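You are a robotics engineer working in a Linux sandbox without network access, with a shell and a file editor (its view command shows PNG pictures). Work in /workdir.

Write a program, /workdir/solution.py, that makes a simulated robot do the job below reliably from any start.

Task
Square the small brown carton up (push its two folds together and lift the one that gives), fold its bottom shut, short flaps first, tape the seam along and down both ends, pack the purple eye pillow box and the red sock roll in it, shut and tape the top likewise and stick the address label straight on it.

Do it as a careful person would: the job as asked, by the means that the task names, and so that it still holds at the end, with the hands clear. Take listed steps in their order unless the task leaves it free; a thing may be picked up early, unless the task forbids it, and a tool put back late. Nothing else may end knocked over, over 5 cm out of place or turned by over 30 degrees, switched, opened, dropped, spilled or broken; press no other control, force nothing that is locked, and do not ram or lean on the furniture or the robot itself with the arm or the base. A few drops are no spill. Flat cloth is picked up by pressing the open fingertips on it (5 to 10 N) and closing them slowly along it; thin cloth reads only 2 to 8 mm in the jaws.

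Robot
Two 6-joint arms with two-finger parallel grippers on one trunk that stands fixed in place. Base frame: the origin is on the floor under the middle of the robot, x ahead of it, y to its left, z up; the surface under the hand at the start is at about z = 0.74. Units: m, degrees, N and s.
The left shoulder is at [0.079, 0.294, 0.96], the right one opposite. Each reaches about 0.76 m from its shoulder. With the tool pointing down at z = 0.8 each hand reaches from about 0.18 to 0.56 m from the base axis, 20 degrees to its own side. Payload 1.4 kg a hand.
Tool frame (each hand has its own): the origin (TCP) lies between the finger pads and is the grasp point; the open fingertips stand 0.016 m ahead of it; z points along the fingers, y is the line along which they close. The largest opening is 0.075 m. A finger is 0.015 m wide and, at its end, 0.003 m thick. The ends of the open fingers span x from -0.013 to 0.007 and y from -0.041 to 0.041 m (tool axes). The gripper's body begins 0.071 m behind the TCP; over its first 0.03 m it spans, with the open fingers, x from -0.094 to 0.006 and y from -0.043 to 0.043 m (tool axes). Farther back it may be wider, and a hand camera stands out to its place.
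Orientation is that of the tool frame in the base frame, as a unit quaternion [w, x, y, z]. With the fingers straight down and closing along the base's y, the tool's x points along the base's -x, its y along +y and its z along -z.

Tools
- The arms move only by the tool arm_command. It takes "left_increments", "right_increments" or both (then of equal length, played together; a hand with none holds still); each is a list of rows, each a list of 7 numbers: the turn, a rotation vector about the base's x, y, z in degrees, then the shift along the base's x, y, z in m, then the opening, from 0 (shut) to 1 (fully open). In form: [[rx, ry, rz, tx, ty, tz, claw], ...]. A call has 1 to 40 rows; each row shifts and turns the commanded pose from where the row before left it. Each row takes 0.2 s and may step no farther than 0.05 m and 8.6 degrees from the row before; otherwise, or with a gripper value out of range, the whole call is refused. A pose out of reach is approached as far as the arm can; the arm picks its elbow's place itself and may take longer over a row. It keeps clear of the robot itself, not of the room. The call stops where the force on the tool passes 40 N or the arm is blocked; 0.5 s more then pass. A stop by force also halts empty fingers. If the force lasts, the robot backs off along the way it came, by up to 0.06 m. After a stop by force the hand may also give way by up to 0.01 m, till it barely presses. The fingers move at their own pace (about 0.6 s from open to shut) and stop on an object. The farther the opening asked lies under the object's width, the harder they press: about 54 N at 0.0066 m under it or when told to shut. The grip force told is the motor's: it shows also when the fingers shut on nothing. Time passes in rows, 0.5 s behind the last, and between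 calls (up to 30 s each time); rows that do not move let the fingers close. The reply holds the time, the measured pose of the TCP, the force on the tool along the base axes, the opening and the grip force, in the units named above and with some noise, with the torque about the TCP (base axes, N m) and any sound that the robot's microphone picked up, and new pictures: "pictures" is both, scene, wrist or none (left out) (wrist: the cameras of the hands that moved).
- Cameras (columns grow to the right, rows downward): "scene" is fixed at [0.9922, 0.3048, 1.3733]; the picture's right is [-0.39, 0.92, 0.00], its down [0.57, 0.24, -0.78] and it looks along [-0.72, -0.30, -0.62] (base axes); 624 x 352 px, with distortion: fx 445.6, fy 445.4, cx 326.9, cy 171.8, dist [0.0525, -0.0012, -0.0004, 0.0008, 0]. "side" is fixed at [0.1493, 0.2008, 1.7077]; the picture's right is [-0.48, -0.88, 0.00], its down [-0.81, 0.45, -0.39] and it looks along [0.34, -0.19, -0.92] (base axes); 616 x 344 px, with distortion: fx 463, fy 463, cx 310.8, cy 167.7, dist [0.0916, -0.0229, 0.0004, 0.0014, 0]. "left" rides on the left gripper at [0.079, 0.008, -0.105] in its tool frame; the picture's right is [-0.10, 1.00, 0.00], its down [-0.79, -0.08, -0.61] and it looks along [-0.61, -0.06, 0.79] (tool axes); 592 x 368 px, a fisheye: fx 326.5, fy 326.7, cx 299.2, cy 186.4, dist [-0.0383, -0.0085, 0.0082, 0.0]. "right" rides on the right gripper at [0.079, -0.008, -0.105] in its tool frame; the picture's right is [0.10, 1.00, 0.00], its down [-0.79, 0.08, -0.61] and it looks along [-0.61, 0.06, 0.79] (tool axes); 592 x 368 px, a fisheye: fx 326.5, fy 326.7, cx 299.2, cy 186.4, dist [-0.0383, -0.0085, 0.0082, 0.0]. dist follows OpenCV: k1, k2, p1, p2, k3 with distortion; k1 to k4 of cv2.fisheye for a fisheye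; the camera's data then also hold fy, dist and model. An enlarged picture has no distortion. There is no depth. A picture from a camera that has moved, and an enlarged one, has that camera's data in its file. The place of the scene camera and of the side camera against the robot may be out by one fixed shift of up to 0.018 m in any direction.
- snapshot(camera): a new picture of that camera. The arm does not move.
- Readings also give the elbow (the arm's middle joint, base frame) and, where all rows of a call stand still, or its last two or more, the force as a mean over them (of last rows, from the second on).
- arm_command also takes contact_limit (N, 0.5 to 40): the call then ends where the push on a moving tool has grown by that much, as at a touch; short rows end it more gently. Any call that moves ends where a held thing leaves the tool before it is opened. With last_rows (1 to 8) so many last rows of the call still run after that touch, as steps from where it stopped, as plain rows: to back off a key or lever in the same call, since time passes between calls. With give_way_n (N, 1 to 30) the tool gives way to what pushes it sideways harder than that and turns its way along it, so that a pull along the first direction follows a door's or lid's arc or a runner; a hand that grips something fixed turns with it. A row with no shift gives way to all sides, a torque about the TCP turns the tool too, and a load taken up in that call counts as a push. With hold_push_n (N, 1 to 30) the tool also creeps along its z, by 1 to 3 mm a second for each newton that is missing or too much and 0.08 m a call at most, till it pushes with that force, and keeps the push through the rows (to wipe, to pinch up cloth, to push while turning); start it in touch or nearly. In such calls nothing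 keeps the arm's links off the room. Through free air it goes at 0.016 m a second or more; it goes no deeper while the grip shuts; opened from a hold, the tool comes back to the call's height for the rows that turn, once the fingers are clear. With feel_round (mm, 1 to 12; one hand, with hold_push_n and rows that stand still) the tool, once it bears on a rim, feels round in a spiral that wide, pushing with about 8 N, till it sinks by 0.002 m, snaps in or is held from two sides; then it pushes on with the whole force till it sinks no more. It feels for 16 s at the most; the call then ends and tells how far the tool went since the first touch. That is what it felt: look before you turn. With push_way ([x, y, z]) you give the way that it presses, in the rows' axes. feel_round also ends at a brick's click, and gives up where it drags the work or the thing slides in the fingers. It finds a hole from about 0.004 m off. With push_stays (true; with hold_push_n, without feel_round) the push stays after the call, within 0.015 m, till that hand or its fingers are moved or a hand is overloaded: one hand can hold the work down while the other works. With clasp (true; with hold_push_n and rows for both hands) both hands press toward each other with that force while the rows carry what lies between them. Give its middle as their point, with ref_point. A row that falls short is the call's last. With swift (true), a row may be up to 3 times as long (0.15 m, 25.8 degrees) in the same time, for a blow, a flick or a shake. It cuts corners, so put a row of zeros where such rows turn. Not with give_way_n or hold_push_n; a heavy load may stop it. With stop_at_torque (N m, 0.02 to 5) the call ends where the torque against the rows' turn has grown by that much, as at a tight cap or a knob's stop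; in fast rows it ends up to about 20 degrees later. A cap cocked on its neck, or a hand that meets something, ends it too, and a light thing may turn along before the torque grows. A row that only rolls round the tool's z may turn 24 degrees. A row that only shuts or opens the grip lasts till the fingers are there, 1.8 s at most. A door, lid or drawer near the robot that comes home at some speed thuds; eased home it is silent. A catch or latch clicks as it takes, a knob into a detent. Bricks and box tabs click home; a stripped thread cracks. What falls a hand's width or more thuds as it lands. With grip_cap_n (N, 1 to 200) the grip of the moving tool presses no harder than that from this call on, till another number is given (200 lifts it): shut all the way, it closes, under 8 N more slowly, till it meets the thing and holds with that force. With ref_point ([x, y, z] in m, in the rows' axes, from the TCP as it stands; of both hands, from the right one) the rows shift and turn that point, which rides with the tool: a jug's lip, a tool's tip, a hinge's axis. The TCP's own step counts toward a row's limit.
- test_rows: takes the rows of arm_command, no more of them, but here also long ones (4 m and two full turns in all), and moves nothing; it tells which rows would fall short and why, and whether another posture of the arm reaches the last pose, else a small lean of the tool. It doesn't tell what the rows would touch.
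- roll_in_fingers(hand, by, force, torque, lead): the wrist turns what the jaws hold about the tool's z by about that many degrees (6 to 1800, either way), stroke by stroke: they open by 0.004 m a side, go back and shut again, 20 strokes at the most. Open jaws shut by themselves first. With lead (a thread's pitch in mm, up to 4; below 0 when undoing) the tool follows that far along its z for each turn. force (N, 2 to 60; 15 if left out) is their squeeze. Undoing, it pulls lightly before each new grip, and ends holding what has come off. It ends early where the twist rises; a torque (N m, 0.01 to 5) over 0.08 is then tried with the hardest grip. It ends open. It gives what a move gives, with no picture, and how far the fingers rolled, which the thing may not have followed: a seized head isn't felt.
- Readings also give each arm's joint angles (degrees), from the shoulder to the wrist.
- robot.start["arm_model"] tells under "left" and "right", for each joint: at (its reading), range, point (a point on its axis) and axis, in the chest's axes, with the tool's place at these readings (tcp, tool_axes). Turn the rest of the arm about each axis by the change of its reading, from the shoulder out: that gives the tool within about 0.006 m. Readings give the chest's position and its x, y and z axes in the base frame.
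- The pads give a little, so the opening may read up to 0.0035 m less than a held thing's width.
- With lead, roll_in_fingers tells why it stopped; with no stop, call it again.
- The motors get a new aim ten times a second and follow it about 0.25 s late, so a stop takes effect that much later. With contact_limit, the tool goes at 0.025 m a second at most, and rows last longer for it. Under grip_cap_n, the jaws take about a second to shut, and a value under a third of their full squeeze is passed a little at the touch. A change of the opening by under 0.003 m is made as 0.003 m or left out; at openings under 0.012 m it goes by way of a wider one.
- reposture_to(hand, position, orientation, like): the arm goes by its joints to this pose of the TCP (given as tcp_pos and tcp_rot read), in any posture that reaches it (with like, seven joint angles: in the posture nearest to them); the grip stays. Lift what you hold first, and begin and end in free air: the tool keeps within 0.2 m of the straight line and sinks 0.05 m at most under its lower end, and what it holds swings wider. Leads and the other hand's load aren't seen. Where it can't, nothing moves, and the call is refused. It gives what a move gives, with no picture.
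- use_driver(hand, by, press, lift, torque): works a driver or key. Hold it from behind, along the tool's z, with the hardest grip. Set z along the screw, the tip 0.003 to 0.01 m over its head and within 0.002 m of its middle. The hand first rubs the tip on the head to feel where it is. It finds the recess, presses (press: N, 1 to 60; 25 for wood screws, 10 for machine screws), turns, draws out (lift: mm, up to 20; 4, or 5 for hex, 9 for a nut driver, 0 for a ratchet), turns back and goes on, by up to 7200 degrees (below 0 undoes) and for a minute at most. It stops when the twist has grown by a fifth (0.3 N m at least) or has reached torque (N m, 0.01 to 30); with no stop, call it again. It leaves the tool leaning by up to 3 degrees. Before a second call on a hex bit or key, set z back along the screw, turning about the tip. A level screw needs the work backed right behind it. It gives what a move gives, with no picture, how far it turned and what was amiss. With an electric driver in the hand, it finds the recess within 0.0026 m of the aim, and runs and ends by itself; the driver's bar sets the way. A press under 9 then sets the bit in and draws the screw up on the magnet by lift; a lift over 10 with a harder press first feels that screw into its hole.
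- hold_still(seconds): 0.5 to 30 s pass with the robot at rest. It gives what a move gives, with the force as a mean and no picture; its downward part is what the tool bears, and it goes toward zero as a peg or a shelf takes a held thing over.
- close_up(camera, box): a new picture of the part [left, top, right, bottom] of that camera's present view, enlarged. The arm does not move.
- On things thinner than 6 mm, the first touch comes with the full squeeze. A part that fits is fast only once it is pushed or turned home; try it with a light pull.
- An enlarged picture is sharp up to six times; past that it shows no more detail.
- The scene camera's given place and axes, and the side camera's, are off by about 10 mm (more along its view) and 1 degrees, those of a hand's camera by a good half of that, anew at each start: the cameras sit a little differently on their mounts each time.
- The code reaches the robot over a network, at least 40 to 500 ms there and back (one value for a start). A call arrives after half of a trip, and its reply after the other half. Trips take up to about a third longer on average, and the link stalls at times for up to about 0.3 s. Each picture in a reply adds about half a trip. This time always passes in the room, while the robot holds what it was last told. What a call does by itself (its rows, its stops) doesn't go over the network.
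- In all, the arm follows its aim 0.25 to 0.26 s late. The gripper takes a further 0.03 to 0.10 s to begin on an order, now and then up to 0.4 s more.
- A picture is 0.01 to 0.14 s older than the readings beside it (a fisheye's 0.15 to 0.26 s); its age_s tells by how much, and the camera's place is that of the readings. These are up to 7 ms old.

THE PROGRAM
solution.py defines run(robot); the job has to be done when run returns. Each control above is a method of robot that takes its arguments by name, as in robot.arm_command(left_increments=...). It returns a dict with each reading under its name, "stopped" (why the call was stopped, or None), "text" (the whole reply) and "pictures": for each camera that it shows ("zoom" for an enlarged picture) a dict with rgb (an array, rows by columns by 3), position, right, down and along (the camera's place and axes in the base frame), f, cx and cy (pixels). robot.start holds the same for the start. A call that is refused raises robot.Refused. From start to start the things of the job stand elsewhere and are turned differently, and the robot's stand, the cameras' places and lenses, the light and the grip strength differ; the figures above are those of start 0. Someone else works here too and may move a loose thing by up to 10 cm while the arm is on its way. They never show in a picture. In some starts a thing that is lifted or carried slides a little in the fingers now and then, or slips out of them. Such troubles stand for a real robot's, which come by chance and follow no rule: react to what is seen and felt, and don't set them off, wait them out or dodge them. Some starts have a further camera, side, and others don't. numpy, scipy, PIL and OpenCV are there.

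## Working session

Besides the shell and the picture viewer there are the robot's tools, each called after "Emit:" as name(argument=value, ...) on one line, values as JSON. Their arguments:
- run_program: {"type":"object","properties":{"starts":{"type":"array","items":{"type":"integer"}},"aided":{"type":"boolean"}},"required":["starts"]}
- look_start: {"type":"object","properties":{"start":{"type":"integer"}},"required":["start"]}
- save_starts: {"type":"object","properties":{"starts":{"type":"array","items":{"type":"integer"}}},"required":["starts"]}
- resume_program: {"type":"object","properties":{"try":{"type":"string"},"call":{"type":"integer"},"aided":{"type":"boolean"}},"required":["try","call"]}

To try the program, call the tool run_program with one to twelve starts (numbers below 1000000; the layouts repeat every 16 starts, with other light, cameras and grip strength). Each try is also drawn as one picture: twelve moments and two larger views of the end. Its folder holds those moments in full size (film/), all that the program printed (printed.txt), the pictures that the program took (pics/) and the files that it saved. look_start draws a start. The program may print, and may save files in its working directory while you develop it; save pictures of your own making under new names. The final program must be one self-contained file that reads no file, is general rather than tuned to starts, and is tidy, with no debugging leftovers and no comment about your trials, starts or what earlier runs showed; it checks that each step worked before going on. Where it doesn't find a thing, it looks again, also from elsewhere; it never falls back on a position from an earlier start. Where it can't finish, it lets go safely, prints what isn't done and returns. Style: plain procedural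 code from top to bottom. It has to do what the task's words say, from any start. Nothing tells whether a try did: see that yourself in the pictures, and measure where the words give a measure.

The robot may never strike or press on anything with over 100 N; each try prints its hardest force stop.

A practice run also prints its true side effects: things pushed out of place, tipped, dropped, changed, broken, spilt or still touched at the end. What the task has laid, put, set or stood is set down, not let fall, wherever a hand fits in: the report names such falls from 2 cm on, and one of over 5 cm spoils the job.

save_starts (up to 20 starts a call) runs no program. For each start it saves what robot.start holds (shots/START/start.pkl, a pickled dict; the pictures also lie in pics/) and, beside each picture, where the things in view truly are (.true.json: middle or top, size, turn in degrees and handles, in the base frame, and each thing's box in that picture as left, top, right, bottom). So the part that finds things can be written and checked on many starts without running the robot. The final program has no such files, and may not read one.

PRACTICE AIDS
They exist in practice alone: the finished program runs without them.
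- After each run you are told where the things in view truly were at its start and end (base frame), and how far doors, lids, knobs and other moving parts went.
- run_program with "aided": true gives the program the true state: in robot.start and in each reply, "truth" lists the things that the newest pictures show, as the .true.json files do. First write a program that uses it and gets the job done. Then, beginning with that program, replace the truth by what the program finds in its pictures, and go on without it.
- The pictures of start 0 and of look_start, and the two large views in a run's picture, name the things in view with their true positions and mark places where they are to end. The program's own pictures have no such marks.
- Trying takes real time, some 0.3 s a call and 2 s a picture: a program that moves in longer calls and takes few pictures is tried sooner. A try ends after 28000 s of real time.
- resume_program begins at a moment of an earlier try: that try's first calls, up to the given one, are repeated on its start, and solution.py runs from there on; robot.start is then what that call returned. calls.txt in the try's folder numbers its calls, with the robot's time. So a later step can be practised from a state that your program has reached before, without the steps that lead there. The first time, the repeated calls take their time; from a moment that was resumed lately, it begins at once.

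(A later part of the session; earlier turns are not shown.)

```bash
cd /workdir && cat dev/d_fit.py dev/e_cal.py
```

```text
# ---------------------------------------------------------------- shapes, and fitting them to pictures

LENGTH, WIDTH, HEIGHT, BOARD, FLAP = 0.22, 0.15, 0.1015, 0.0035, 0.076


def carton_slabs(T, skew, flaps):
    """The carton's panels as (pose, half size): four walls, four bottom flaps, four top flaps.

    Its frame has x along the length, y from the front wall to the back wall and z from bottom to top.
    Walls and flaps go front, left, back, right; a flap is open at 0 degrees and shut at 90.
    """
    lean = vec(-math.cos(math.radians(skew)), math.sin(math.radians(skew)), 0) * WIDTH
    a, b = vec(-LENGTH / 2, -WIDTH / 2, 0), vec(LENGTH / 2, -WIDTH / 2, 0)
    corners = [a, b, b + lean, a + lean]
    walls, ends = [], [[], []]
    for k in range(4):
        p, q = corners[k], corners[(k + 1) % 4]
        along, size = unit(q - p), np.linalg.norm(q - p)
        inward = vec(-along[1], along[0], 0)
        middle = (p + q) / 2 - inward * BOARD / 2
        high = HEIGHT / 2 - BOARD * (k % 2)
        walls.append((T @ pose(np.column_stack([along, inward, EZ]), middle), vec(size / 2, BOARD / 2, high)))
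        for end, up in enumerate((-EZ, EZ)):
            angle = math.radians(flaps[4 * end + k])
            out = up * math.cos(angle) + inward * math.sin(angle)
            R = np.column_stack([along, np.cross(out, along), out])
            ends[end].append((T @ pose(R, middle + up * high + out * FLAP / 2),
                              vec(size / 2 - (0.005 if k % 2 else 0.001), BOARD / 2, FLAP / 2)))
    return walls + ends[0] + ends[1]


def cast(slabs, origin, directions):
    """Distance to the first slab along each ray (inf where there is none), and the normal there."""
    depth, normal = np.full(len(directions), np.inf), np.zeros((len(directions), 3))
    for T, half in slabs:
        o, d = (origin - T[:3, 3]) @ T[:3, :3], directions @ T[:3, :3]
        d = np.where(np.abs(d) < 1e-9, 1e-9, d)
        near, far = (-np.sign(d) * half - o) / d, (np.sign(d) * half - o) / d
        face, t = near.argmax(1), near.max(1)
        hit = (t < far.min(1)) & (t > 0) & (t < depth)
        depth[hit] = t[hit]
        normal[hit] = T[:3, :3].T[face[hit]] * -np.sign(d[hit, face[hit]])[:, None]
    return depth, normal


def slab_edges(half, spacing):
    """Points along a slab's edges in its own frame, with the edges' directions."""
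    points, ways = [], []
    for k in range(3):
        n = int(2 * half[k] / spacing)
        if n < 2:
            continue
        for s in (-1, 1):
            for t in (-1, 1):
                p = np.zeros((n, 3))
                p[:, k] = (np.arange(n) + 0.5) / n * 2 - 1
                p[:, (k + 1) % 3], p[:, (k + 2) % 3] = s, t
                points.append(p * half)
                ways.append(np.tile(np.eye(3)[k], (n, 1)))
    return np.vstack(points), np.vstack(ways)


def gripper_parts(width):
    """Corner points of the convex parts of a hand, in its tool frame."""
    def block(xs, ys, zs):
        return [(x, y, z) for x in xs for y in ys for z in zs]
    parts = []
    for s in (-1, 1):
        y = s * width / 2
        middle = block((-0.056, 0.008), (y, y + s * 0.026), (-0.055,))
        parts.append(block((-0.009, 0.007), (y, y + s * 0.003), (0.016,)) + middle)
        parts.append(middle + block((-0.094, 0.008), (y, y + s * 0.028), (-0.065, -0.075)))
    side = max(0.045, width / 2 + 0.028)
    parts.append(block((-0.094, 0.008), (-side, side), (-0.068, -0.1)))
    parts.append(block((-0.085, -0.012), (-0.032, 0.032), (-0.1, -0.2)))
    parts.append(block((-0.012, 0.102), (-0.014, 0.014), (-0.106, -0.136)))
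    return [np.array(p) for p in parts]


def hull_mask(pic, C, parts):
    """The pixels that convex parts, given by their corners in the base frame, cover."""
    mask = np.zeros(pic["rgb"].shape[:2], np.uint8)
    t = np.linspace(0, 1, 5)[:, None, None, None]
    for p in parts:
        p = (p[:, None] * t + p[None] * (1 - t)).reshape(-1, 3)
        p = p[(p - C[:3, 3]) @ C[:3, 2] > 0.012]
        if len(p) > 2:
            cv2.fillConvexPoly(mask, cv2.convexHull(np.clip(project(pic, C, p), -5000, 5000).astype(np.int32)), 1)
    return mask


def grow(mask, n):
    return cv2.dilate(mask.astype(np.uint8), cv2.getStructuringElement(cv2.MORPH_ELLIPSE, (2 * n + 1, 2 * n + 1))) > 0


def tint(rgb):
    """Logarithms of red over green and of blue over green, which shade hardly changes."""
    v = np.log(np.asarray(rgb, np.float32) + 6)
    return np.stack([v[..., 0] - v[..., 1], v[..., 2] - v[..., 1]], -1)


def sample(image, pixels):
    pixels = np.asarray(pixels, np.float32)
    flat = pixels.reshape(-1, 2)
    flat = np.vstack([flat, np.zeros((-len(flat) % 512, 2), np.float32)]).reshape(-1, 512, 2)
    out = cv2.remap(image, flat[..., 0], flat[..., 1], cv2.INTER_LINEAR, borderMode=cv2.BORDER_REPLICATE)
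    return out.reshape(-1, *image.shape[2:])[:pixels.size // 2].reshape(pixels.shape[:-1] + image.shape[2:])


def find_edges(view, C, slabs, reach, inner=False, spacing=0.01):
    """Pairs points on the slabs' visible edges with the edges that the picture shows near them."""
    pic, eye = view["pic"], C[:3, 3]
    parts = [slab_edges(half, spacing) for _, half in slabs]
    index = np.concatenate([np.full(len(p), k) for k, (p, _) in enumerate(parts)])
    local = np.vstack([p for p, _ in parts])
    world = np.vstack([apply(T, p) for (T, _), (p, _) in zip(slabs, parts)])
    way = np.vstack([w @ T[:3, :3].T for (T, _), (_, w) in zip(slabs, parts)])
    at = project(pic, C, world)
    along = project(pic, C, world + 0.001 * way) - at
    along /= np.linalg.norm(along, axis=1, keepdims=True) + 1e-9
    normal = along[:, ::-1] * (1, -1)
    far = np.linalg.norm(world - eye, axis=1)
    rows, columns = pic["rgb"].shape[:2]
    keep = ((world - eye) @ C[:3, 2] > 0.02) & (at > 3).all(1) & (at < (columns - 4, rows - 4)).all(1)
    keep &= cast(slabs, eye, (world - eye) / far[:, None])[0] > far - 0.001
    index, local, at, along, normal, far = (v[keep] for v in (index, local, at, along, normal, far))
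    if not len(at):
        return None
    (d0, n0), (d1, n1) = (cast(slabs, eye, rays(pic, C, at + s * 0.7 * normal)) for s in (-1, 1))
    normal[np.isinf(d0)] *= -1
    outline = np.isinf(d0) != np.isinf(d1)
    outline &= np.isinf(cast(slabs, eye, rays(pic, C, at + 4 * normal))[0])
    keep = outline.copy()
    if inner:
        (d2, n2), (d3, n3) = (cast(slabs, eye, rays(pic, C, at + s * 5 * normal)) for s in (-1, 1))
        both = np.isfinite(d0) & np.isfinite(d1) & np.isfinite(d2) & np.isfinite(d3)
        with np.errstate(invalid="ignore"):
            keep |= both & ((np.abs(d0 - d1) > 0.012) | (((n0 * n1).sum(1) < 0.8) & ((n2 * n3).sum(1) < 0.8)))
    index, local, at, along, normal, far, outline = (v[keep] for v in (index, local, at, along, normal, far, outline))
    if not len(at):
        return None
    steps = np.arange(-reach - 3, reach + 4)
    grid = (at[:, None, None] + normal[:, None, None] * steps[None, :, None, None]
            + along[:, None, None] * np.arange(-2, 3)[None, None, :, None])
    colour, like, hidden = (sample(view[k], grid).mean(2) for k in ("tone", "like", "hidden"))
    hidden = np.maximum(hidden, ((grid < 0) | (grid > (columns - 1, rows - 1))).any((2, 3)))
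    change = np.linalg.norm(colour[:, 2:] - colour[:, :-2], axis=2)
    strong = change[:, 2:-2]
    peak = (strong >= change[:, 1:-3]) & (strong >= change[:, 3:-1])
    inside, outside = like[:, :-6], like[:, 6:]
    worth = np.where(outline[:, None], np.clip(inside - outside, 0.03, 1) * inside, 0.5 * np.minimum(inside, outside))
    seen = (hidden[:, :-6] < 0.1) & (hidden[:, 6:] < 0.1) & (hidden[:, 3:-3] < 0.1)
    score = np.minimum(strong / 0.12, 1) * worth * peak * seen * np.exp(-0.5 * (steps[3:-3] / reach) ** 2)
    best, n = score.argmax(1), np.arange(len(at))
    a, b, c = (change[n, best + k] for k in (1, 2, 3))
    offset = steps[3:-3][best] + np.clip(0.5 * (a - c) / np.minimum(a - 2 * b + c, -1e-6), -0.5, 0.5)
    weight = score[n, best]
    return dict(index=index, local=local, normal=normal, found=at + normal * offset[:, None], offset=offset,
                weight=np.where(weight > 0.08, np.sqrt(weight), 0), outline=outline, open=seen[:, reach])


def edge_misses(view, C, slabs, edges):
    T = np.array([T for T, _ in slabs])[edges["index"]]
    world = np.einsum("nij,nj->ni", T[:, :3, :3], edges["local"]) + T[:, :3, 3]
    return ((project(view["pic"], C, world) - edges["found"]) * edges["normal"]).sum(1)


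def fit_edges(views, model, x0, spread, reaches=(24, 16, 10, 6, 4, 3), inner=False, centre=None):
    """Moves the numbers x, each within about its spread, till model(x) lies on the pictures' edges.

    model(x) gives the slabs and each view's camera pose. Returns x and the share of edges that agree.
    """
    x, spread = np.array(x0, float), np.array(spread, float)
    centre = x.copy() if centre is None else np.array(centre, float)
    for reach in reaches:
        slabs, cameras = model(x)
        found = [find_edges(v, C, slabs, reach, inner and reach <= 6) for v, C in zip(views, cameras)]
        if all(e is None for e in found):
            return x, 0.0
        weight, outline, shown = (np.concatenate([e[k] for e in found if e]) for k in ("weight", "outline", "open"))

        def misses(x):
            slabs, cameras = model(x)
            return np.concatenate([edge_misses(v, C, slabs, e) for v, C, e in zip(views, cameras, found) if e])
        r = misses(x)
        J = np.column_stack([(misses(x + 0.01 * d) - r) / 0.01 for d in np.diag(spread)])
        u, step = (x - centre) / spread, np.zeros(len(x))
        for scale in np.geomspace(reach, max(0.8, reach / 5), 8):
            w = weight ** 2 / (1 + ((r + J @ step) / scale) ** 2) ** 2 / max(1.5, reach / 4) ** 2
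            step = -np.linalg.solve((J.T * w) @ J + np.eye(len(x)), (J.T * w) @ r + u)
        x += step * spread
    agree = (np.abs(misses(x)) < 2) & (weight > 0)
    return x, (agree & outline & shown).sum() / max(20, (outline & shown).sum())


# ---------------------------------------------------------------- pictures, and what the arms truly do

USUAL = np.r_[0, 0.8, 0, 0, 0, 0, 0, -1, np.zeros(10)]
SPREAD = np.r_[1.5, 1.5, 1.5, 3.5, 2, 2, 0.5, 0.4, 0.5, 10, 6, 6, 0.5, 0.5, 0.5, 5, 5, 15]
FINGERTIPS = np.array([(0.0054, -0.0397, 0.0142), (0.0054, 0.0397, 0.0142)])


def mount(hand, errors):
    """The hand camera's pose in the tool frame."""
    s = SIGN[hand]
    u, _, v = np.linalg.svd([[-0.0975 * s, -0.7868, -0.6094], [0.9952, -0.0773 * s, -0.0593 * s], [0, -0.6122, 0.7907]])
    return pose(u @ v, (0.079, 0.0078 * s, -0.105)) @ pose(rot(np.radians(errors[12:15])), errors[15:] / 1000)


def box_corners(slab):
    return apply(slab[0], np.array([(x, y, z) for x in (-1, 1) for y in (-1, 1) for z in (-1, 1)]) * slab[1])


def make_view(hand, pic, widths, other):
    """A hand camera's picture with its true pose, how much each pixel looks like card, and what the arms hide."""
    rgb = pic["rgb"]
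    q = joints_for(hand, camera_pose(pic) @ inv(mount(hand, np.zeros(18))))[0]
    T = true_links(hand, q)[-1]
    C = T @ mount(hand, S["errors"][hand])
    smooth = cv2.GaussianBlur(rgb, (0, 0), 1)
    view = dict(widths=widths, other=other, hand=hand, pic=pic, q=q, T=T, C=C, tint=tint(smooth), tone=np.log(rgb.astype(np.float32) + 25))
    parts = [apply(T, p) for p in gripper_parts(widths[hand])[:5]]
    parts += [apply(other[6], p) for p in gripper_parts(widths[OTHER[hand]])]
    parts += [box_corners((other[3] @ pose(np.eye(3), (0.04, 0, 0.02)), vec(0.075, 0.04, 0.06))),
              box_corners((other[2] @ pose(np.eye(3), (0.12, 0, 0.05)), vec(0.16, 0.04, 0.045)))]
    view["arms"] = hull_mask(pic, C, parts)
    view["hidden"] = grow(view["arms"], 20).astype(np.float32)
    if hand in S["brown"]:
        rate_card(view)
    return view


def rate_card(view):
    off = (view["tint"] - S["brown"][view["hand"]]) / (0.085, 0.13)
    view["like"] = np.exp(-0.5 * (off ** 2).sum(2)).astype(np.float32)
    grey = (view["like"] < 0.1) & (off[..., 0] > -5.5) & (off[..., 0] < 0) & (view["pic"]["rgb"].max(2) < 125)
    slack = 8 if S["errors"][view["hand"]][15:].any() else 22
    view["hidden"] = grow(grow(view["arms"], slack) & grey | (cv2.erode(view["arms"], np.ones((2 * slack, 2 * slack))) > 0), 3).astype(np.float32)


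def look(hand):
    pic = S["robot"].snapshot(camera=hand)["pictures"][hand]
    other = true_links(OTHER[hand], read_joints(S["reply"], OTHER[hand]))
    return make_view(hand, pic, {h: S["reply"][h + "_grip_width"] for h in SIGN}, other)


def watch(hand, target, far, steep=55, turned=0):
    """Takes a picture of the target from about this far, this steeply, and this far round from the arm's own side."""
    toward = math.degrees(math.atan2(target[1] - 0.3 * SIGN[hand], target[0] - 0.06))
    claw, S["claw"][hand] = S["claw"][hand], 1.0
    options = []
    for d, rise, swing, roll in itertools.product((0, -0.04, 0.04), (0, -10, 10), (0, -20, 20, -40, 40), (0, -25, 25)):
        ahead = turn(EZ, toward + turned + swing) @ EX
        z = turn(np.cross(EZ, ahead), steep + rise) @ ahead
        C = pose(turn(z, roll) @ aim(z, np.cross(EZ, ahead)) @ turn(EX, -13), np.asarray(target) - (far + d) * z)
        options.append((abs(d) * 4 + abs(rise) / 60 + abs(swing) / 100 + abs(roll) / 150, C @ inv(mount(hand, S["errors"][hand]))))
    best = (-1, None)
    for cost, T in sorted(options, key=lambda o: o[0]):
        q, margin = joints(hand, T)
        if min(1, (margin - 4) / 10) - cost > best[0]:
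            rating = min(1, (margin - 4) / 10, (clearance(hand, q) - 0.015) / 0.025)
            best = max(best, (rating - cost if rating > 0 else -1, T), key=lambda b: b[0])
    S["claw"][hand] = claw
    if best[1] is None:
        raise Trouble(f"the {hand} hand finds no place to look from")
    travel(hand, best[1], 1.0)
    return look(hand)


def level_map(view, image, z, cell=0.004):
    """The picture laid on a level plane, on a grid that starts at (0.1, -0.8); and where it shows anything."""
    x, y = np.meshgrid(np.arange(0.1, 0.9, cell), np.arange(-0.8, 0.8, cell), indexing="ij")
    points = np.stack([x, y, np.full_like(x, z)], -1)
    at = project(view["pic"], view["C"], points)
    shown = (at > 1).all(2) & (at < np.array(image.shape[1::-1]) - 2).all(2) & (sample(view["hidden"], at) < 0.5)
    return sample(image.astype(np.float32), at), shown


def best_rectangle(score, size, yaws, rim=0.03, cell=0.004):
    """Middle and turn of the rectangle that has the most score within and the least round it."""
    n = int((math.hypot(*size) / 2 + rim) / cell) + 1
    x, y = np.meshgrid(*[np.arange(-n, n + 1) * cell] * 2, indexing="ij")
    best = (-np.inf,)
    for yaw in yaws:
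        c, s = math.cos(math.radians(yaw)), math.sin(math.radians(yaw))
        out = np.maximum(np.abs(c * x + s * y) - size[0] / 2, np.abs(c * y - s * x) - size[1] / 2)
        kernel = ((out < 0) * 2.0 - (out < rim)) / (out < 0).sum()
        total = cv2.filter2D(score.astype(np.float32), -1, kernel.astype(np.float32), borderType=cv2.BORDER_CONSTANT)
        i, j = np.unravel_index(total.argmax(), total.shape)
        best = max(best, (total[i, j], 0.1 + i * cell, -0.8 + j * cell, yaw))
    return best


def flat_pose(x, y, yaw):
    """The frame of the flat carton whose outline has its middle at x, y."""
    R = turn(EZ, yaw) @ np.column_stack([EY, EZ, EX])
    return pose(R, vec(x, y, TABLE + BOARD + WIDTH / 2) + R[:, 0] * WIDTH / 2)


def green_of(view):
    t = view["tint"]
    return (t[..., 0] < S["brown"].get(view["hand"], (0.3,))[0] - 0.55) & (t[..., 1] < 0.05) & (view["pic"]["rgb"][..., 1] > 35)


def find_flat_carton(views):
    """Learns the card's colour from what lies on the green mat, and finds the flat carton roughly."""
    total, count = 0, 0
    for view in views:
        green, shown = level_map(view, green_of(view), TABLE)
        green = cv2.morphologyEx(((green > 0.5) & shown).astype(np.uint8), cv2.MORPH_OPEN, np.ones((2, 2)))
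        green[:25], green[160:], green[:, :110], green[:, 300:] = 0, 0, 0, 0
        if green.sum() < 300:
            continue
        within = cv2.fillConvexPoly(np.zeros_like(green), cv2.convexHull(cv2.findNonZero(green)), 1) > 0
        colour = level_map(view, view["tint"], TABLE)[0][within & shown & ~grow(green, 3)]
        S["brown"][view["hand"]] = np.median(colour[colour[:, 0] - colour[:, 1] > np.median(colour[:, 0] - colour[:, 1]) - 0.05], 0)
        rate_card(view)
        like, shown = level_map(view, view["like"] * (view["like"] > 0.4), TABLE + 0.01)
        total = total + np.where(grow(within, 16), like - 0.3, -0.1) * shown
        count = count + shown
    if len(S["brown"]) < 2:
        return None
    found = best_rectangle(total / np.maximum(count, 1), (HEIGHT + 2 * FLAP, LENGTH + WIDTH), range(-45, 46, 3))
    return found[1:] if found[0] > 0.25 else None


def find_mat(views):
    """The middle of the green mat that the work is done on."""
    total, count = 0, 0
    for view in views:
        green, shown = level_map(view, green_of(view), TABLE)
        shown &= level_map(view, view["like"], TABLE)[0] < 0.3
        total, count = total + (green - 0.4) * shown, count + shown
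    return vec(*best_rectangle(total / np.maximum(count, 1), (0.32, 0.44), [0], 0.02)[1:3])


def see_fingertips(hand, views):
    """The open fingertips' pixels, from the mean of pictures with changing backgrounds."""
    mean = np.mean([v["pic"]["rgb"][..., :2].mean(2) for v in views], 0).astype(np.float32)
    tips = []
    for u, v in project(views[0]["pic"], mount(hand, np.zeros(18)), FINGERTIPS).astype(int):
        window = mean[v - 55:v + 65, u - 55:u + 55]
        limit = (np.percentile(window[-25:], 15) + np.median(window[:55])) / 2
        dark = (cv2.resize(window, None, fx=4, fy=4, interpolation=cv2.INTER_CUBIC) < limit).astype(np.uint8)
        _, labels, boxes, _ = cv2.connectedComponentsWithStats(cv2.morphologyEx(dark, cv2.MORPH_OPEN, np.ones((5, 5))))
        k = np.bincount(labels[-1][labels[-1] > 0]).argmax()
        top = boxes[k, 1]
        tips.append((u - 55.5 + (np.flatnonzero(labels[top + 6] == k).mean() + 0.5) / 4, v - 55.5 + top / 4))
    return np.array(tips)


def camera_on(view, slabs, reaches):
    """Where the camera must be for the slabs to lie on the picture, and how firmly that is known."""
    def camera(x):
        return view["C"] @ pose(rot(x[:3]), x[3:])
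    x, share = fit_edges([view], lambda x: (slabs, [camera(x)]), np.zeros(6), [0.06] * 3 + [0.015] * 3, reaches)
    C = camera(x)
    edges = find_edges(view, C, slabs, 3)
    if share < 0.5:
        return None
    edges = {k: v[(edges["weight"] > 0) & (np.abs(edges["offset"]) < 1.5)] for k, v in edges.items()}
    r = edge_misses(view, C, slabs, edges)
    J = np.column_stack([(edge_misses(view, C @ pose(rot(d[:3]), d[3:]), slabs, edges) - r) / 1e-5 for d in np.eye(6) * 1e-5])
    doubt = np.linalg.inv(J.T @ J / 8 + np.eye(6)) + np.diag([0.002] * 3 + [0.0007] * 3) ** 2
    return C, np.linalg.cholesky(np.linalg.inv(doubt)).T


def solve_errors(views, tips, place, doubt=(0.03, 0.03, 5)):
    """Fits both arms' errors and the flat carton's place to the cameras' poses against the carton."""
    views = [v for v in views if v.get("against")]

    def misses(x):
        errors = {"left": USUAL + x[:18] * SPREAD, "right": USUAL + x[18:36] * SPREAD}
        carton = flat_pose(*(place + x[36:] * doubt))
        out = [x]
        for v in views:
            e = errors[v["hand"]]
            E = inv(carton @ v["against"][0]) @ true_links(v["hand"], v["q"], e)[-1] @ mount(v["hand"], e)
            r = v["against"][1] @ np.r_[unrot(E[:3, :3]), E[:3, 3]]
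            out.append(r / (1 + r @ r / 30) ** 0.25)
        for h, (pic, pixels) in tips.items():
            out.append((project(pic, mount(h, errors[h]), FINGERTIPS) - pixels).ravel() / 0.7)
        return np.concatenate(out)
    x = least_squares(misses, np.zeros(39), ftol=1e-4).x
    S["errors"] = {"left": USUAL + x[:18] * SPREAD, "right": USUAL + x[18:36] * SPREAD}
    S["goal"] = {h: true_links(h, joints_for(h, S["told"][h])[0] - S["lead"][h] - STICK * S["drag"][h])[-1] for h in SIGN}
    return place + x[36:] * doubt


def viewpoints(hand, target, count, chance):
    """Tool poses in widely differing postures whose camera has the target in the upper middle of its picture."""
    found = []
    while len(found) < 60:
        q = chance.uniform((-15, -25, 35, 0, 35, -105), (70, 65, 150, 82, 145, 105))
        T = links(hand, q)[-1]
        d = apply(inv(T @ mount(hand, np.zeros(18))), target)
        far = np.linalg.norm(d)
        if (0.29 < far < 0.42 and abs(d[0]) < 0.2 * far and -0.33 * far < d[1] < -0.12 * far and d[2] > 0
                and T[2, 3] > 0.88 and SIGN[hand] * T[1, 3] > -0.12 and clearance(hand, q) > 0.04):
            found.append(q)
    chosen = [joints(hand, S["goal"][hand])[0]]
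    for _ in range(count):
        chosen.append(max(found, key=lambda q: min(np.linalg.norm((q - c) * (1, 1, 1, 1, 1, 0.4)) for c in chosen)))
    order = [chosen.pop(0)]
    while chosen:
        order.append(chosen.pop(int(np.argmin([np.abs((q - order[-1]) * (1, 1, 1, 1, 1, 0.6)).max() for q in chosen]))))
    return order[1:]


def rest_pose(hand):
    return links(hand, vec(-25, -25, 125, 55, 90, 0))[-1]


def calibrate(given=None):
    """Looks at the flat carton from many postures to learn each arm's errors; returns the carton's place."""
    S["things"]["leaflet"] = [(pose(turn(EY, 18), (0.645, 0.02, 0.87)), vec(0.04, 0.35, 0.15))]
    S["things"]["clutter"] = [(pose(np.eye(3), (0.5, 0, TABLE)), vec(0.3, 0.8, 0.08))]
    views = []
    for hand, q in (("left", (25, -20, 110, 70, 95, 25)), ("right", (25, -20, 110, 70, 95, 25))):
        travel(hand, links(hand, vec(*q))[-1], 1.0)
    views = [look(hand) for hand in SIGN]
    place = find_flat_carton(views)
    if place is None:
        raise Trouble("the flat carton is not to be seen")
    place, doubt = np.array(place), (0.03, 0.03, 5)
    if given is not None:
        place, doubt = np.array(given), (0.0003, 0.0003, 0.3)
    chance, tips = np.random.default_rng(1), {}

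    def measure(view, reaches):
        carton = flat_pose(*place)
        view["C"] = true_links(view["hand"], view["q"])[-1] @ mount(view["hand"], S["errors"][view["hand"]])
        seen = camera_on(view, carton_slabs(carton, 2, [0] * 8), reaches)
        view["against"] = seen and (inv(carton) @ seen[0], seen[1])

    for view in views:
        measure(view, (48, 36, 24, 16, 10, 6, 4, 3))
    for hand in SIGN:
        travel(OTHER[hand], rest_pose(OTHER[hand]))
        for k, q in enumerate(viewpoints(hand, vec(*place[:2], TABLE), 7, chance)):
            if k in (0, 2, 4):
                place = solve_errors(views, tips, place, doubt)
            travel(hand, true_links(hand, q)[-1])
            views.append(look(hand))
            measure(views[-1], (40, 28, 16, 10, 6, 4, 3))
        own = [v for v in views if v["hand"] == hand]
        tips[hand] = own[0]["pic"], see_fingertips(hand, own)
    place = solve_errors(views, tips, place, doubt)
    for view in views:
        measure(view, (10, 6, 4, 3))
    place = solve_errors(views, tips, place, doubt)
    S["views"] = views
    for view in views:
        view["C"] = true_links(view["hand"], view["q"])[-1] @ mount(view["hand"], S["errors"][view["hand"]])
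    S["mat"] = find_mat(views)
    note_carton(flat_pose(*place), 2, np.zeros(8))
    if min(sum(bool(v["against"]) for v in views if v["hand"] == h) for h in SIGN) < 5:
        raise Trouble("the hands' cameras do not show the carton well enough")
    return place
```

```bash
cd /workdir && cat dev/f_carton.py dev/g_flaps.py
```

```text
# ---------------------------------------------------------------- handling the carton

def note_carton(T=None, skew=None, flaps=None):
    carton = S.setdefault("carton", {})
    carton.update({k: v for k, v in dict(T=T, skew=skew, flaps=flaps).items() if v is not None})
    S["things"]["carton"] = carton_slabs(carton["T"], carton["skew"], carton["flaps"])


def tip(hand):
    return apply(tool(hand), TIP)


def ease(hand, poses, skip=("carton", "table", "arm")):
    """How comfortably an arm follows these poses: below 0 it cannot, 1 is ample."""
    found = [joints(hand, T) for T in poses]
    margin = min(m for _, m in found)
    jump = max([np.abs(a[0] - b[0]).max() for a, b in zip(found, found[1:])], default=0)
    if margin < 4 or jump > 70:
        return min(margin - 4, 70 - jump) / 20 - 1
    return min((margin - 4) / 20, (min(clearance(hand, q, skip) for q, _ in found) - 0.005) / 0.02, 1) + margin / 1000


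def square_up():
    """Pushes the flat carton's folds together, lifts the one that gives, and bends the walls well past square."""
    T = S["carton"]["T"]
    across, ahead = T[:3, 0], T[:3, 2]
    fold = apply(T, (LENGTH / 2, 0, 0)) * (1, 1, 0) + TABLE * EZ - 0.005 * ahead

    def arc(angle, radius, rise=0.0):
        angle = math.radians(angle)
        return fold - across * (LENGTH + radius * math.cos(angle)) + EZ * (0.002 + radius * math.sin(angle) + rise)

    spots = {"left": fold + 0.012 * across + 0.012 * EZ, "right": fold - (LENGTH + WIDTH + 0.016) * across + 0.014 * EZ}
    R = {}
    for hand, lean in (("left", -0.7), ("right", 1.0)):
        options = [aim(across * lean - EZ + ahead * forward, -ahead) for forward in (0, 0.15, 0.3, 0.45, 0.6, 0.8)]
        points = [spots[hand] - 0.03 * EZ] + [arc(a, 0.138) for a in (45, 90, 135) if hand == "right"]
        R[hand] = max(options, key=lambda R: min(18, min(joints(hand, at_tip(R, p))[1] for p in points)))
        travel(hand, at_tip(R[hand], spots[hand] + 0.08 * EZ), 0.0 if hand == "left" else 0.09)

    def go(left, right, **options):
        for hand, (push, rise) in (("left", left), ("right", right)):
            spots[hand] = spots[hand] - SIGN[hand] * push * across + rise * EZ
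        move({hand: at_tip(R[hand], spots[hand]) for hand in SIGN}, **options)

    go((0, 0), (0, 0))
    settle({hand: at_tip(R[hand], spots[hand]) for hand in SIGN})
    go((0, -0.025), (0, -0.02), step=0.005)
    go((0.02, 0), (0.035, 0), step=0.005)
    go((0.01, 0), (0.01, 0.05), step=0.005)
    upright = dict(R)
    R = {hand: turn(ahead, -5 * SIGN[hand]) @ R[hand] for hand in SIGN}
    go((0.025, 0), (0.03, 0.012), step=0.005, wait=3)
    R = upright
    fold = fold + across * ((tip("left") - fold) @ across - 0.004)
    left = at_tip(R["left"], fold - 0.011 * across - 0.013 * EZ)
    rising = [(30, 0.115, 0.03), (45, 0.13, 0.02), (60, 0.135, 0.01), (75, 0.135), (90, 0.135), (100, 0.135)]
    move({"left": left, "right": [at_tip(R["right"], arc(*a)) for a in rising]}, step=0.008)
    move({"left": [shifted(left, 0.02 * across + 0.04 * EZ), shifted(left, 0.08 * across + 0.17 * EZ)]})
    move({"right": [at_tip(R["right"], arc(a, 0.138)) for a in range(105, 136, 6)]}, step=0.01, wait=36)
    move({"right": [at_tip(R["right"], arc(a, 0.152, 0.008)) for a in range(125, 60, -10)]}, step=0.012)
    move({"right": shifted(S["goal"]["right"], -0.05 * across + 0.03 * EZ)})
    note_carton(shifted(T, across * ((fold - apply(T, (LENGTH / 2, 0, 0))) @ across)), 80)


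def flap_grip(k, side, slant, roll):
    """The tool's pose, in the carton's frame, with the open flap k between the jaws."""
    z = turn(EY, slant) @ -EZ
    return carton_slabs(np.eye(4), 90, np.zeros(8))[4 + k][0] @ pose(aim(z, roll * np.cross(EY, z)), (side, 0, 0.008))


def heading(R):
    """How far the carton's length is turned from across the robot."""
    return math.degrees(math.atan2(-R[0, 0] * np.sign(R[1, 0]), abs(R[1, 0])))


def carton_corners(T):
    return np.vstack([box_corners(slab) for slab in carton_slabs(T, 90, S["carton"]["flaps"])])


def tilted(T, degrees):
    """The resting carton tipped over its far edge, or, below 0, over its near one."""
    ahead = turn(EZ, heading(T)) @ EX
    edge = T[:3, 3] * (1, 1, 0) + TABLE * EZ + ahead * np.sign(degrees) * ((carton_corners(T) - T[:3, 3]) @ ahead * np.sign(degrees)).max()
    return pose(np.eye(3), edge) @ pose(turn(np.cross(EZ, ahead), degrees), (0, 0, 0)) @ pose(np.eye(3), -edge) @ T


def through_air(A, B, rise=0.035):
    """The carton's poses from A to B, lifted clear of the table in between."""
    n = max(2, math.ceil(gap(A, B)[1] / 15))
    way = []
    for t in np.linspace(0, 1, n + 1):
        level = between(turn_about(A, -heading(A)), turn_about(B, -heading(B)), t)
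        T = turn_about(level, heading(A) + t * (heading(B) - heading(A)))
        way.append(shifted(resting(T[:3, :3], *T[:2, 3]), rise * EZ))
    return [A] + way + [B]


def turn_about(T, yaw):
    return pose(turn(EZ, yaw) @ T[:3, :3], T[:3, 3])


def plan_stand_up(ends):
    """The hand and its poses that best stand the lying carton up by its upper flap, at one of the ends."""
    A, things, claws = S["carton"]["T"], dict(S["things"]), dict(S["claw"])
    k = 4 * int(A[0, 2] < 0) + 2 * int(A[2, 1] > 0)
    S["things"]["carton"] = [slab for n, slab in enumerate(things["carton"]) if n != 4 + k]
    S["claw"].update(left=1.0, right=1.0)
    square = turn(EY, 90) @ turn_about(A, -heading(A))[:3, :3].round()
    best = (-1, None, None, None, None, None)
    for pitch in (18, 26, 34):
        arc = [tilted(A, a) for a in np.linspace(0.01, pitch, 4)]
        ways = []
        for (yaw, x, y), worth in ends:
            B = resting(turn(EZ, yaw) @ square, x, y)
            way = through_air(arc[-1], B)
            if min(carton_room(T) for T in arc[2:] + way + [B]) > 0.01:
                ways.append((way, B, worth))
        for hand, slant, roll, side in itertools.product(SIGN, range(-60, 61, 15), (1, -1), (-0.035, 0, 0.035)):
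            K = flap_grip(k, side, slant, roll)
            held, rim = arc[-1] @ K, apply(K, (0, 0, -0.03 / math.cos(math.radians(slant))))
            up = held[:3, 1] * np.sign(held[2, 1])
            hook = [shifted(held, apply(T, rim) - apply(arc[-1], rim) + up * rise) for T, rise in zip(arc, (0.015, 0.03, 0.03, 0.03))]
            hook = [backed(hook[0], 0.075)] + hook
            start = ease(hand, hook[:2], ("arm",)) - pitch / 300
            for way, B, worth in ways:
                if start + worth > best[0] and joints(hand, B @ K)[1] > 6:
                    poses = [T @ K for T in way]
                    rating = min(start, ease(hand, hook[2:] + poses + [backed(B @ K, 0.06)], ("carton", "arm"))) + worth
                    best = max(best, (rating, hand, hook, poses, B, (slant, roll, side, pitch)), key=lambda b: b[0])
    S["things"], S["claw"] = things, claws
    return best


def stand_up(ends):
    rating, hand, hook, poses, B, how = plan_stand_up(ends)
    print("stand up", rating, hand, how, heading(B), B[:3, 3])
    travel(OTHER[hand], rest_pose(OTHER[hand]))
    travel(hand, hook[0], 1.0, exact=True)
    move({hand: hook[1]}, step=0.01)

    move({hand: hook[2:]}, step=0.01)
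    tell("hooked"); say("", hand)
    move({hand: poses[0]}, {hand: 0.0}, step=0.01, wait=2)
    tell("pinched"); say("", hand)
    for T in poses[1:]:
        move({hand: T}, step=0.012)
        pass
    move({}, {hand: 0.6}, wait=2)
    move({hand: backed(poses[-1], 0.07)})
    note_carton(B, 90)


def carton_room(T):
    """How far the carton, at this pose, keeps from the other things."""
    points = np.vstack([box_corners(slab) for slab in carton_slabs(T, 90, S["carton"]["flaps"])])
    return room(np.c_[points, np.zeros(len(points))], [s for name, thing in S["things"].items() if name != "carton" for s in thing])


def resting(R, x, y):
    """The carton's pose on the table at x, y, turned so."""
    corners = np.vstack([box_corners(slab) for slab in carton_slabs(pose(R, (0, 0, 0)), 90, S["carton"]["flaps"])])
    return pose(R, (x, y, TABLE - corners[:, 2].min()))


def middle():
    return np.mean([slab[0][:3, 3] for slab in S["things"]["carton"][:4]], 0)


def slide(x, y, yaw):
    """Clasps the standing carton lightly by its short walls and slides it to this place."""
    A = pose(turn(EZ, heading(S["carton"]["T"])), middle())
    B = pose(turn(EZ, yaw), (x, y, A[2, 3]))
    places = [between(A, B, t) for t in np.linspace(0, 1, math.ceil(max(gap(A, B)[0] / 0.025, gap(A, B)[1] / 8)) + 1)]
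    S["claw"].update(left=0.0, right=0.0)
    ways = {}
    for hand, s in SIGN.items():
        options = []
        for lean, forward, roll in itertools.product((0.45, 0.7, 1.0), (0, 0.3, 0.6), range(-60, 61, 20)):
            z = vec(forward, -s * lean, -1)
            K = at_tip(turn(z, roll) @ aim(z, -s * EY), (0, s * (LENGTH / 2 + BOARD), HEIGHT / 2 - 0.03), vec(0.005, 0, 0.015))
            clear = shifted(K, 0.018 * s * EY)
            way = [A @ clear] + [T @ K for T in places] + [B @ clear]
            options.append((min(ease(hand, way[::2] + way[-1:], ("carton", "arm")), 0.7) + lean / 10 - forward / 10 - abs(roll) / 200, way, (lean, forward, roll)))
        rating, ways[hand], how = max(options, key=lambda o: o[0])
        print("slide", hand, rating, how)
        if rating < -0.3:
            raise Trouble("the hands cannot slide the carton")
    for hand, way in ways.items():
        travel(hand, shifted(way[0], 0.04 * EZ), 0.0)
    move({hand: way[0] for hand, way in ways.items()})
    settle({hand: way[0] for hand, way in ways.items()})
    move({hand: way[1] for hand, way in ways.items()}, step=0.008)
    for k, T in enumerate(places + [B]):
        for hand, s in SIGN.items():
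            push(hand, -4.5 * s * T[:3, 1])
        mend(SIGN, 0.7 * (k > 0))
        move({hand: way[min(k, len(places) - 1) + 1] for hand, way in ways.items()}, step=0.01)
        trace(k, {h: (S["goal"][h],) for h in SIGN})
    for hand in SIGN:
        push(hand)
    move({hand: way[-2:] for hand, way in ways.items()}, step=0.008)
    move({hand: shifted(way[-1], 0.04 * EZ) for hand, way in ways.items()})
    note_carton(B @ inv(A) @ S["carton"]["T"])


def plan_roll(A, back):
    """The carton's poses as it rolls over its far edge and slides back, and both hands' poses on its short walls."""
    ahead, across = turn(EZ, heading(A)) @ EX, turn(EZ, heading(A)) @ EY
    tilts = np.linspace(0.01, 90, 10)
    way = [shifted(tilted(A, a), -ahead * back * np.interp(a, (0, 40, 70, 90), (0, 0.65, 0.65, 1))) for a in tilts]
    worst, plan = min(carton_room(T) for T in way[3:]) / 0.02, {}
    for hand, s in SIGN.items():
        spot = apply(inv(A), A[:3, 3] + s * across * (LENGTH / 2 + BOARD) - 0.05 * ahead + (HEIGHT / 2 - 0.025) * EZ)
        options = []
        for lean, dip, roll in itertools.product((8, 12, 16, 20, 24), (0, 20, 40, 60), range(-120, 1, 20)):
            side = turn(across, dip) @ ahead
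            z = side * math.sin(math.radians(lean)) - s * across * math.cos(math.radians(lean))
            poses = [at_tip(turn(s * -z, a - 45 + roll) @ aim(z, -side), apply(T, spot), vec(0, 0, 0.016)) for a, T in zip(tilts, way)]
            clear = [shifted(T, 0.025 * s * across) for T in (poses[0], poses[-1])]
            rating = ease(hand, [clear[0], *poses[::3], clear[1]], ("carton", "arm"))
            options.append((min(rating, 0.3 + rating / 10) - lean / 60 + 0.3 - abs(roll) / 1500, [clear[0], *poses, clear[1]], (lean, dip, roll, rating)))
        rating, plan[hand], how = max(options, key=lambda o: o[0])
        worst = min(worst, rating)
        S["how"] = S.get("how", [])[-1:] + [np.round(how, 2).tolist()]
    return worst, way, plan


def roll_over(back):
    """Clasps the standing carton by its short walls and lays it down away from the robot."""
    S["claw"].update(left=0.0, right=0.0)
    rating, way, plan = plan_roll(S["carton"]["T"], back)
    print("roll", rating, S["how"])
    across = turn(EZ, heading(way[0])) @ EY
    for hand, poses in plan.items():
        travel(hand, poses[0], 0.0)
    settle({hand: poses[0] for hand, poses in plan.items()})
    move({hand: poses[1] for hand, poses in plan.items()}, step=0.006)
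    for hand, s in SIGN.items():
        push(hand, -6 * s * across)
    move({hand: poses[1] for hand, poses in plan.items()}, wait=2)
    for k in range(2, len(way) + 1):
        move({hand: shifted(poses[k], 0.005 * EZ * (k < len(way))) for hand, poses in plan.items()}, step=0.012)
        rel2("way")
    for hand in SIGN:
        push(hand)
    move({hand: poses[-2:] for hand, poses in plan.items()}, step=0.008)
    note_carton(way[-1])


# ---------------------------------------------------------------- folding flaps

def upper_end():
    return int(S["carton"]["T"][2, 2] > 0)


def crease(k):
    """The frame of an upper flap's crease: x along it, y into the carton, z up."""
    F = carton_slabs(S["carton"]["T"], S["carton"]["skew"], np.zeros(8))[4 + k][0]
    inward = F[:3, 1] * np.sign((S["carton"]["T"][:3, 3] - F[:3, 3]) @ F[:3, 1])
    return pose(np.column_stack([np.cross(inward, F[:3, 2]), inward, F[:3, 2]]), apply(F, (0, 0, -FLAP / 2)))


def on_flap(angle, out, along, over):
    """A point over a flap's outer face, in its crease's frame."""
    return turn(EX, -angle) @ vec(along, -BOARD / 2 - over, out)


def flap_pair(short):
    """The upper short or long flaps, by the hand that each is nearer to."""
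    pair = sorted((4 * upper_end() + int(short) + n for n in (0, 2)), key=lambda k: crease(k)[1, 3])
    return dict(right=pair[0], left=pair[1])


def scene_with(ks, angle):
    flaps = np.array(S["carton"]["flaps"], float)
    flaps[list(ks)] = angle
    return carton_slabs(S["carton"]["T"], S["carton"]["skew"], flaps)


def shell_room(T, claw, slabs):
    """How far the hand, but for its fingers' ends, keeps from the slabs."""
    shell = hand_balls(0.075 * claw)
    shell = shell[shell[:, 2] < -0.015]
    return room(np.c_[apply(T, shell[:, :3]), shell[:, 3]], slabs)


def apart(a, b):
    return (np.linalg.norm(a[:, None, :3] - b[None, :, :3], axis=2) - a[:, None, 3] - b[None, :, 3]).min()


def best_pair(options, stages):
    """Of each hand's (rating, way), the two ways that are best together and keep the arms apart at these stages."""
    found = {hand: sorted(o, key=lambda f: -f[0])[:40] for hand, o in options.items()}
    balls = {hand: [[arm_balls(hand, joints(hand, way(s)[0])[0]) for s in stages] for _, way in found[hand]] for hand in SIGN}
    best = (-0.3, None)
    for (i, (a, left)), (j, (b, right)) in itertools.product(enumerate(found["left"]), enumerate(found["right"])):
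        if min(a, b) + 0.1 * (a + b) > best[0]:
            between_arms = min(apart(p, q) for p, q in zip(balls["left"][i], balls["right"][j]))
            best = max(best, (min(a, b, between_arms / 0.025) + 0.1 * (a + b), dict(left=left, right=right)), key=lambda o: o[0])
    S["rated"] = best[0]
    if best[1] is None:
        raise Trouble("the hands cannot reach the flaps")
    return best[1]


def short_ways(hand, k, last):
    """Ways for the open hand to fold a short flap with one finger and then squeeze it towards its wall."""
    C, ways, angles = crease(k), [], (0, 45, 90, max(last, 120))
    others = [slab for n, slab in enumerate(S["things"]["carton"]) if n in (0, 2) or n >= 4 and n % 2 == 0]
    for roll, along, lean, first, final in itertools.product((1, -1), np.arange(-0.045, 0.046, 0.015), range(-30, 31, 10), (-15, 0, 20, 40), (0, 12)):
        def way(angle, over=0.0, how=(roll, along, lean, first, final)):
            roll, along, lean, first, final = how
            p = on_flap(angle, 0.05, along, over + 0.002)
            R = turn(EX, np.interp(angle, (0, 110), (first, final))) @ turn(EY, lean) @ aim(-EZ, roll * EX)
            width = min(0.075, p[1] + 0.003 + over + max(0, 130 - angle) * 0.0008)
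            return C @ at_tip(R, p, (0, -roll * (width / 2 + 0.0015), 0.014)), width / 0.075
        if min(joints(hand, way(a)[0])[1] for a in angles[::3]) > 5:
            free = min(shell_room(*way(a), others) for a in angles[2:])
            if free > -0.004:
                rating = min(ease(hand, [way(a)[0] for a in angles], ("carton", "arm")), (free + 0.005) / 0.01)
                ways.append((rating - abs(first) / 300 - abs(lean) / 300 - final / 60, way))
    return ways


def long_ways(hand, k, pair, along):
    """Ways for the shut fingers to fold a long flap, touching it at this place along the seam."""
    C, ways, angles = crease(k), [], (0, 30, 60, 90)
    along *= C[:3, 0] @ seam()[:3, 0]
    scenes = [scene_with(pair.values(), a) for a in angles]
    for roll, lean, first in itertools.product(range(0, 360, 30), range(-45, 46, 15), (10, 25, 40, 55)):
        def way(angle, over=0.0, how=(roll, lean, first)):
            roll, lean, first = how
            R = turn(EX, first - angle / 90 * np.clip(first - 20, 0, 20)) @ turn(EY, lean) @ turn(EZ, roll) @ aim(-EZ, EX)
            return C @ at_tip(R, on_flap(angle, 0.048, along, over + 0.004)), 0.0
        if min(joints(hand, way(a)[0])[1] for a in angles[::3]) > 8:
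            free = min(shell_room(*way(a), scene) for a, scene in zip(angles, scenes))
            if free > 0.001:
                ways.append((min(ease(hand, [way(a)[0] for a in angles], ("carton", "arm")), free / 0.012) - abs(lean) / 200, way))
    return ways


def hold_way(folding):
    """A way for the right hand to come down astride its long flap, one finger on the short flap and one behind the wall."""
    F, best = seam(), (-0.3, None)
    left = np.vstack([arm_balls("left", joints("left", folding(a)[0])[0]) for a in (0, 45, 90)])
    for roll, lean in itertools.product((1, -1), (2, 6, 10, 14)):
        def way(rise, slack=0.0, how=(roll, lean)):
            R = turn(EX, -how[1]) @ aim(-EZ, how[0] * EX) @ turn(EY, -5)
            inner = vec(-0.055, WIDTH / 2 + BOARD - 0.044 - slack, rise - 0.005)
            return F @ at_tip(R, inner, vec(0, how[0] * (0.0225 + slack), 0.016)), (0.045 + 2 * slack) / 0.075
        rating = min(ease("right", [way(rise)[0] for rise in (0, 0.095)], ("carton", "arm")),
                     apart(left, arm_balls("right", joints("right", way(0)[0])[0])) / 0.025)
        best = max(best, (rating - lean / 100, way), key=lambda b: b[0])
    S["rated"] = best[0]
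    return best


def follow(ways, stages, gain=0.9, **options):
    """Leads the hands through stages of their ways, with the aims running ahead by what the soft joints trail."""
    for stage in stages:
        aims = {h: way(*np.atleast_1d(stage)) for h, way in ways.items()}
        mend(ways, gain)
        move({h: a[0] for h, a in aims.items()}, {h: a[1] for h, a in aims.items()}, step=0.008, **options)
        trace(stage, aims)


def come_to(ways, *stage):
    for hand, way in ways.items():
        travel(hand, *way(*stage))
    settle({hand: way(*stage)[0] for hand, way in ways.items()})


def fold_short(last):
    """Folds the short flaps, each as far as last tells for its hand."""
    pair = flap_pair(True)
    S["claw"].update(left=1.0, right=1.0)
    ways = best_pair({h: short_ways(h, k, last[h]) for h, k in pair.items()}, (45, 90, 120))
    ways = {h: lambda angle, over=0.0, way=way, h=h: way(min(angle, last[h]), over) for h, way in ways.items()}
    come_to(ways, 0, 0.022)
    most = max(last.values())
    follow(ways, np.linspace(0, most, round(most / 9)))
    follow(ways, [most], wait=15)
    relax(ways)
    for angle in (130, 105, 80):
        move({h: way(angle, 0.004)[0] for h, way in ways.items()}, {h: way(angle, 0.004)[1] for h, way in ways.items()})
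    move({h: way(60, 0.02)[0] for h, way in ways.items()})


def fold_long(hold):
    """Folds the long flaps; with hold, the first while the right hand holds its short flap down."""
    pair, stages = flap_pair(False), list(range(0, 91, 9)) + [90]
    S["claw"].update(left=0.0, right=0.0)
    ways = best_pair({h: long_ways(h, k, pair, -0.045 * hold) for h, k in pair.items()}, (45, 90))
    if hold:
        holding = {"right": hold_way(ways["left"])[1]}
        come_to(holding, 0.098, 0.008)
        follow(holding, [(rise, 0.008) for rise in (0.07, 0.045, 0.025, 0.012, 0.005)] + [(0, 0.004), (0, 0)])
        come_to({"left": ways["left"]}, 0, 0.02)
        follow({"left": ways["left"]}, stages)
        S["carton"]["flaps"][[flap_pair(True)["right"], pair["left"]]] = 90
        note_carton()
        relax(holding)
        follow(holding, [(0.005, 0.008), (0.05, 0.008), (0.098, 0.008)], 0)
        come_to({"right": ways["right"]}, 0, 0.02)
        relax(["left"])
        for force in (8, 16):
            push("left", -force * EZ)
            move({"left": ways["left"](90)[0]})
            mend(["left"], 0.5)
        for angle in stages:
            push("left", -16 * EZ + seam()[:3, 1] * np.interp(angle, (0, 25, 50, 90), (0, 3, 3, 0)))
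            mend(["right"], 0.9)
            aims = dict(left=ways["left"](90), right=ways["right"](angle))
            move({hand: T for hand, (T, _) in aims.items()}, step=0.008)
            trace(angle, aims)
        push("left")
        move({"left": ways["left"](90)[0]})
    else:
        come_to(ways, 0, 0.02)
        follow(ways, stages)
    relax(ways)
    move({h: way(70, 0.005)[0] for h, way in ways.items()})
    move({h: way(40, 0.02)[0] for h, way in ways.items()})
```

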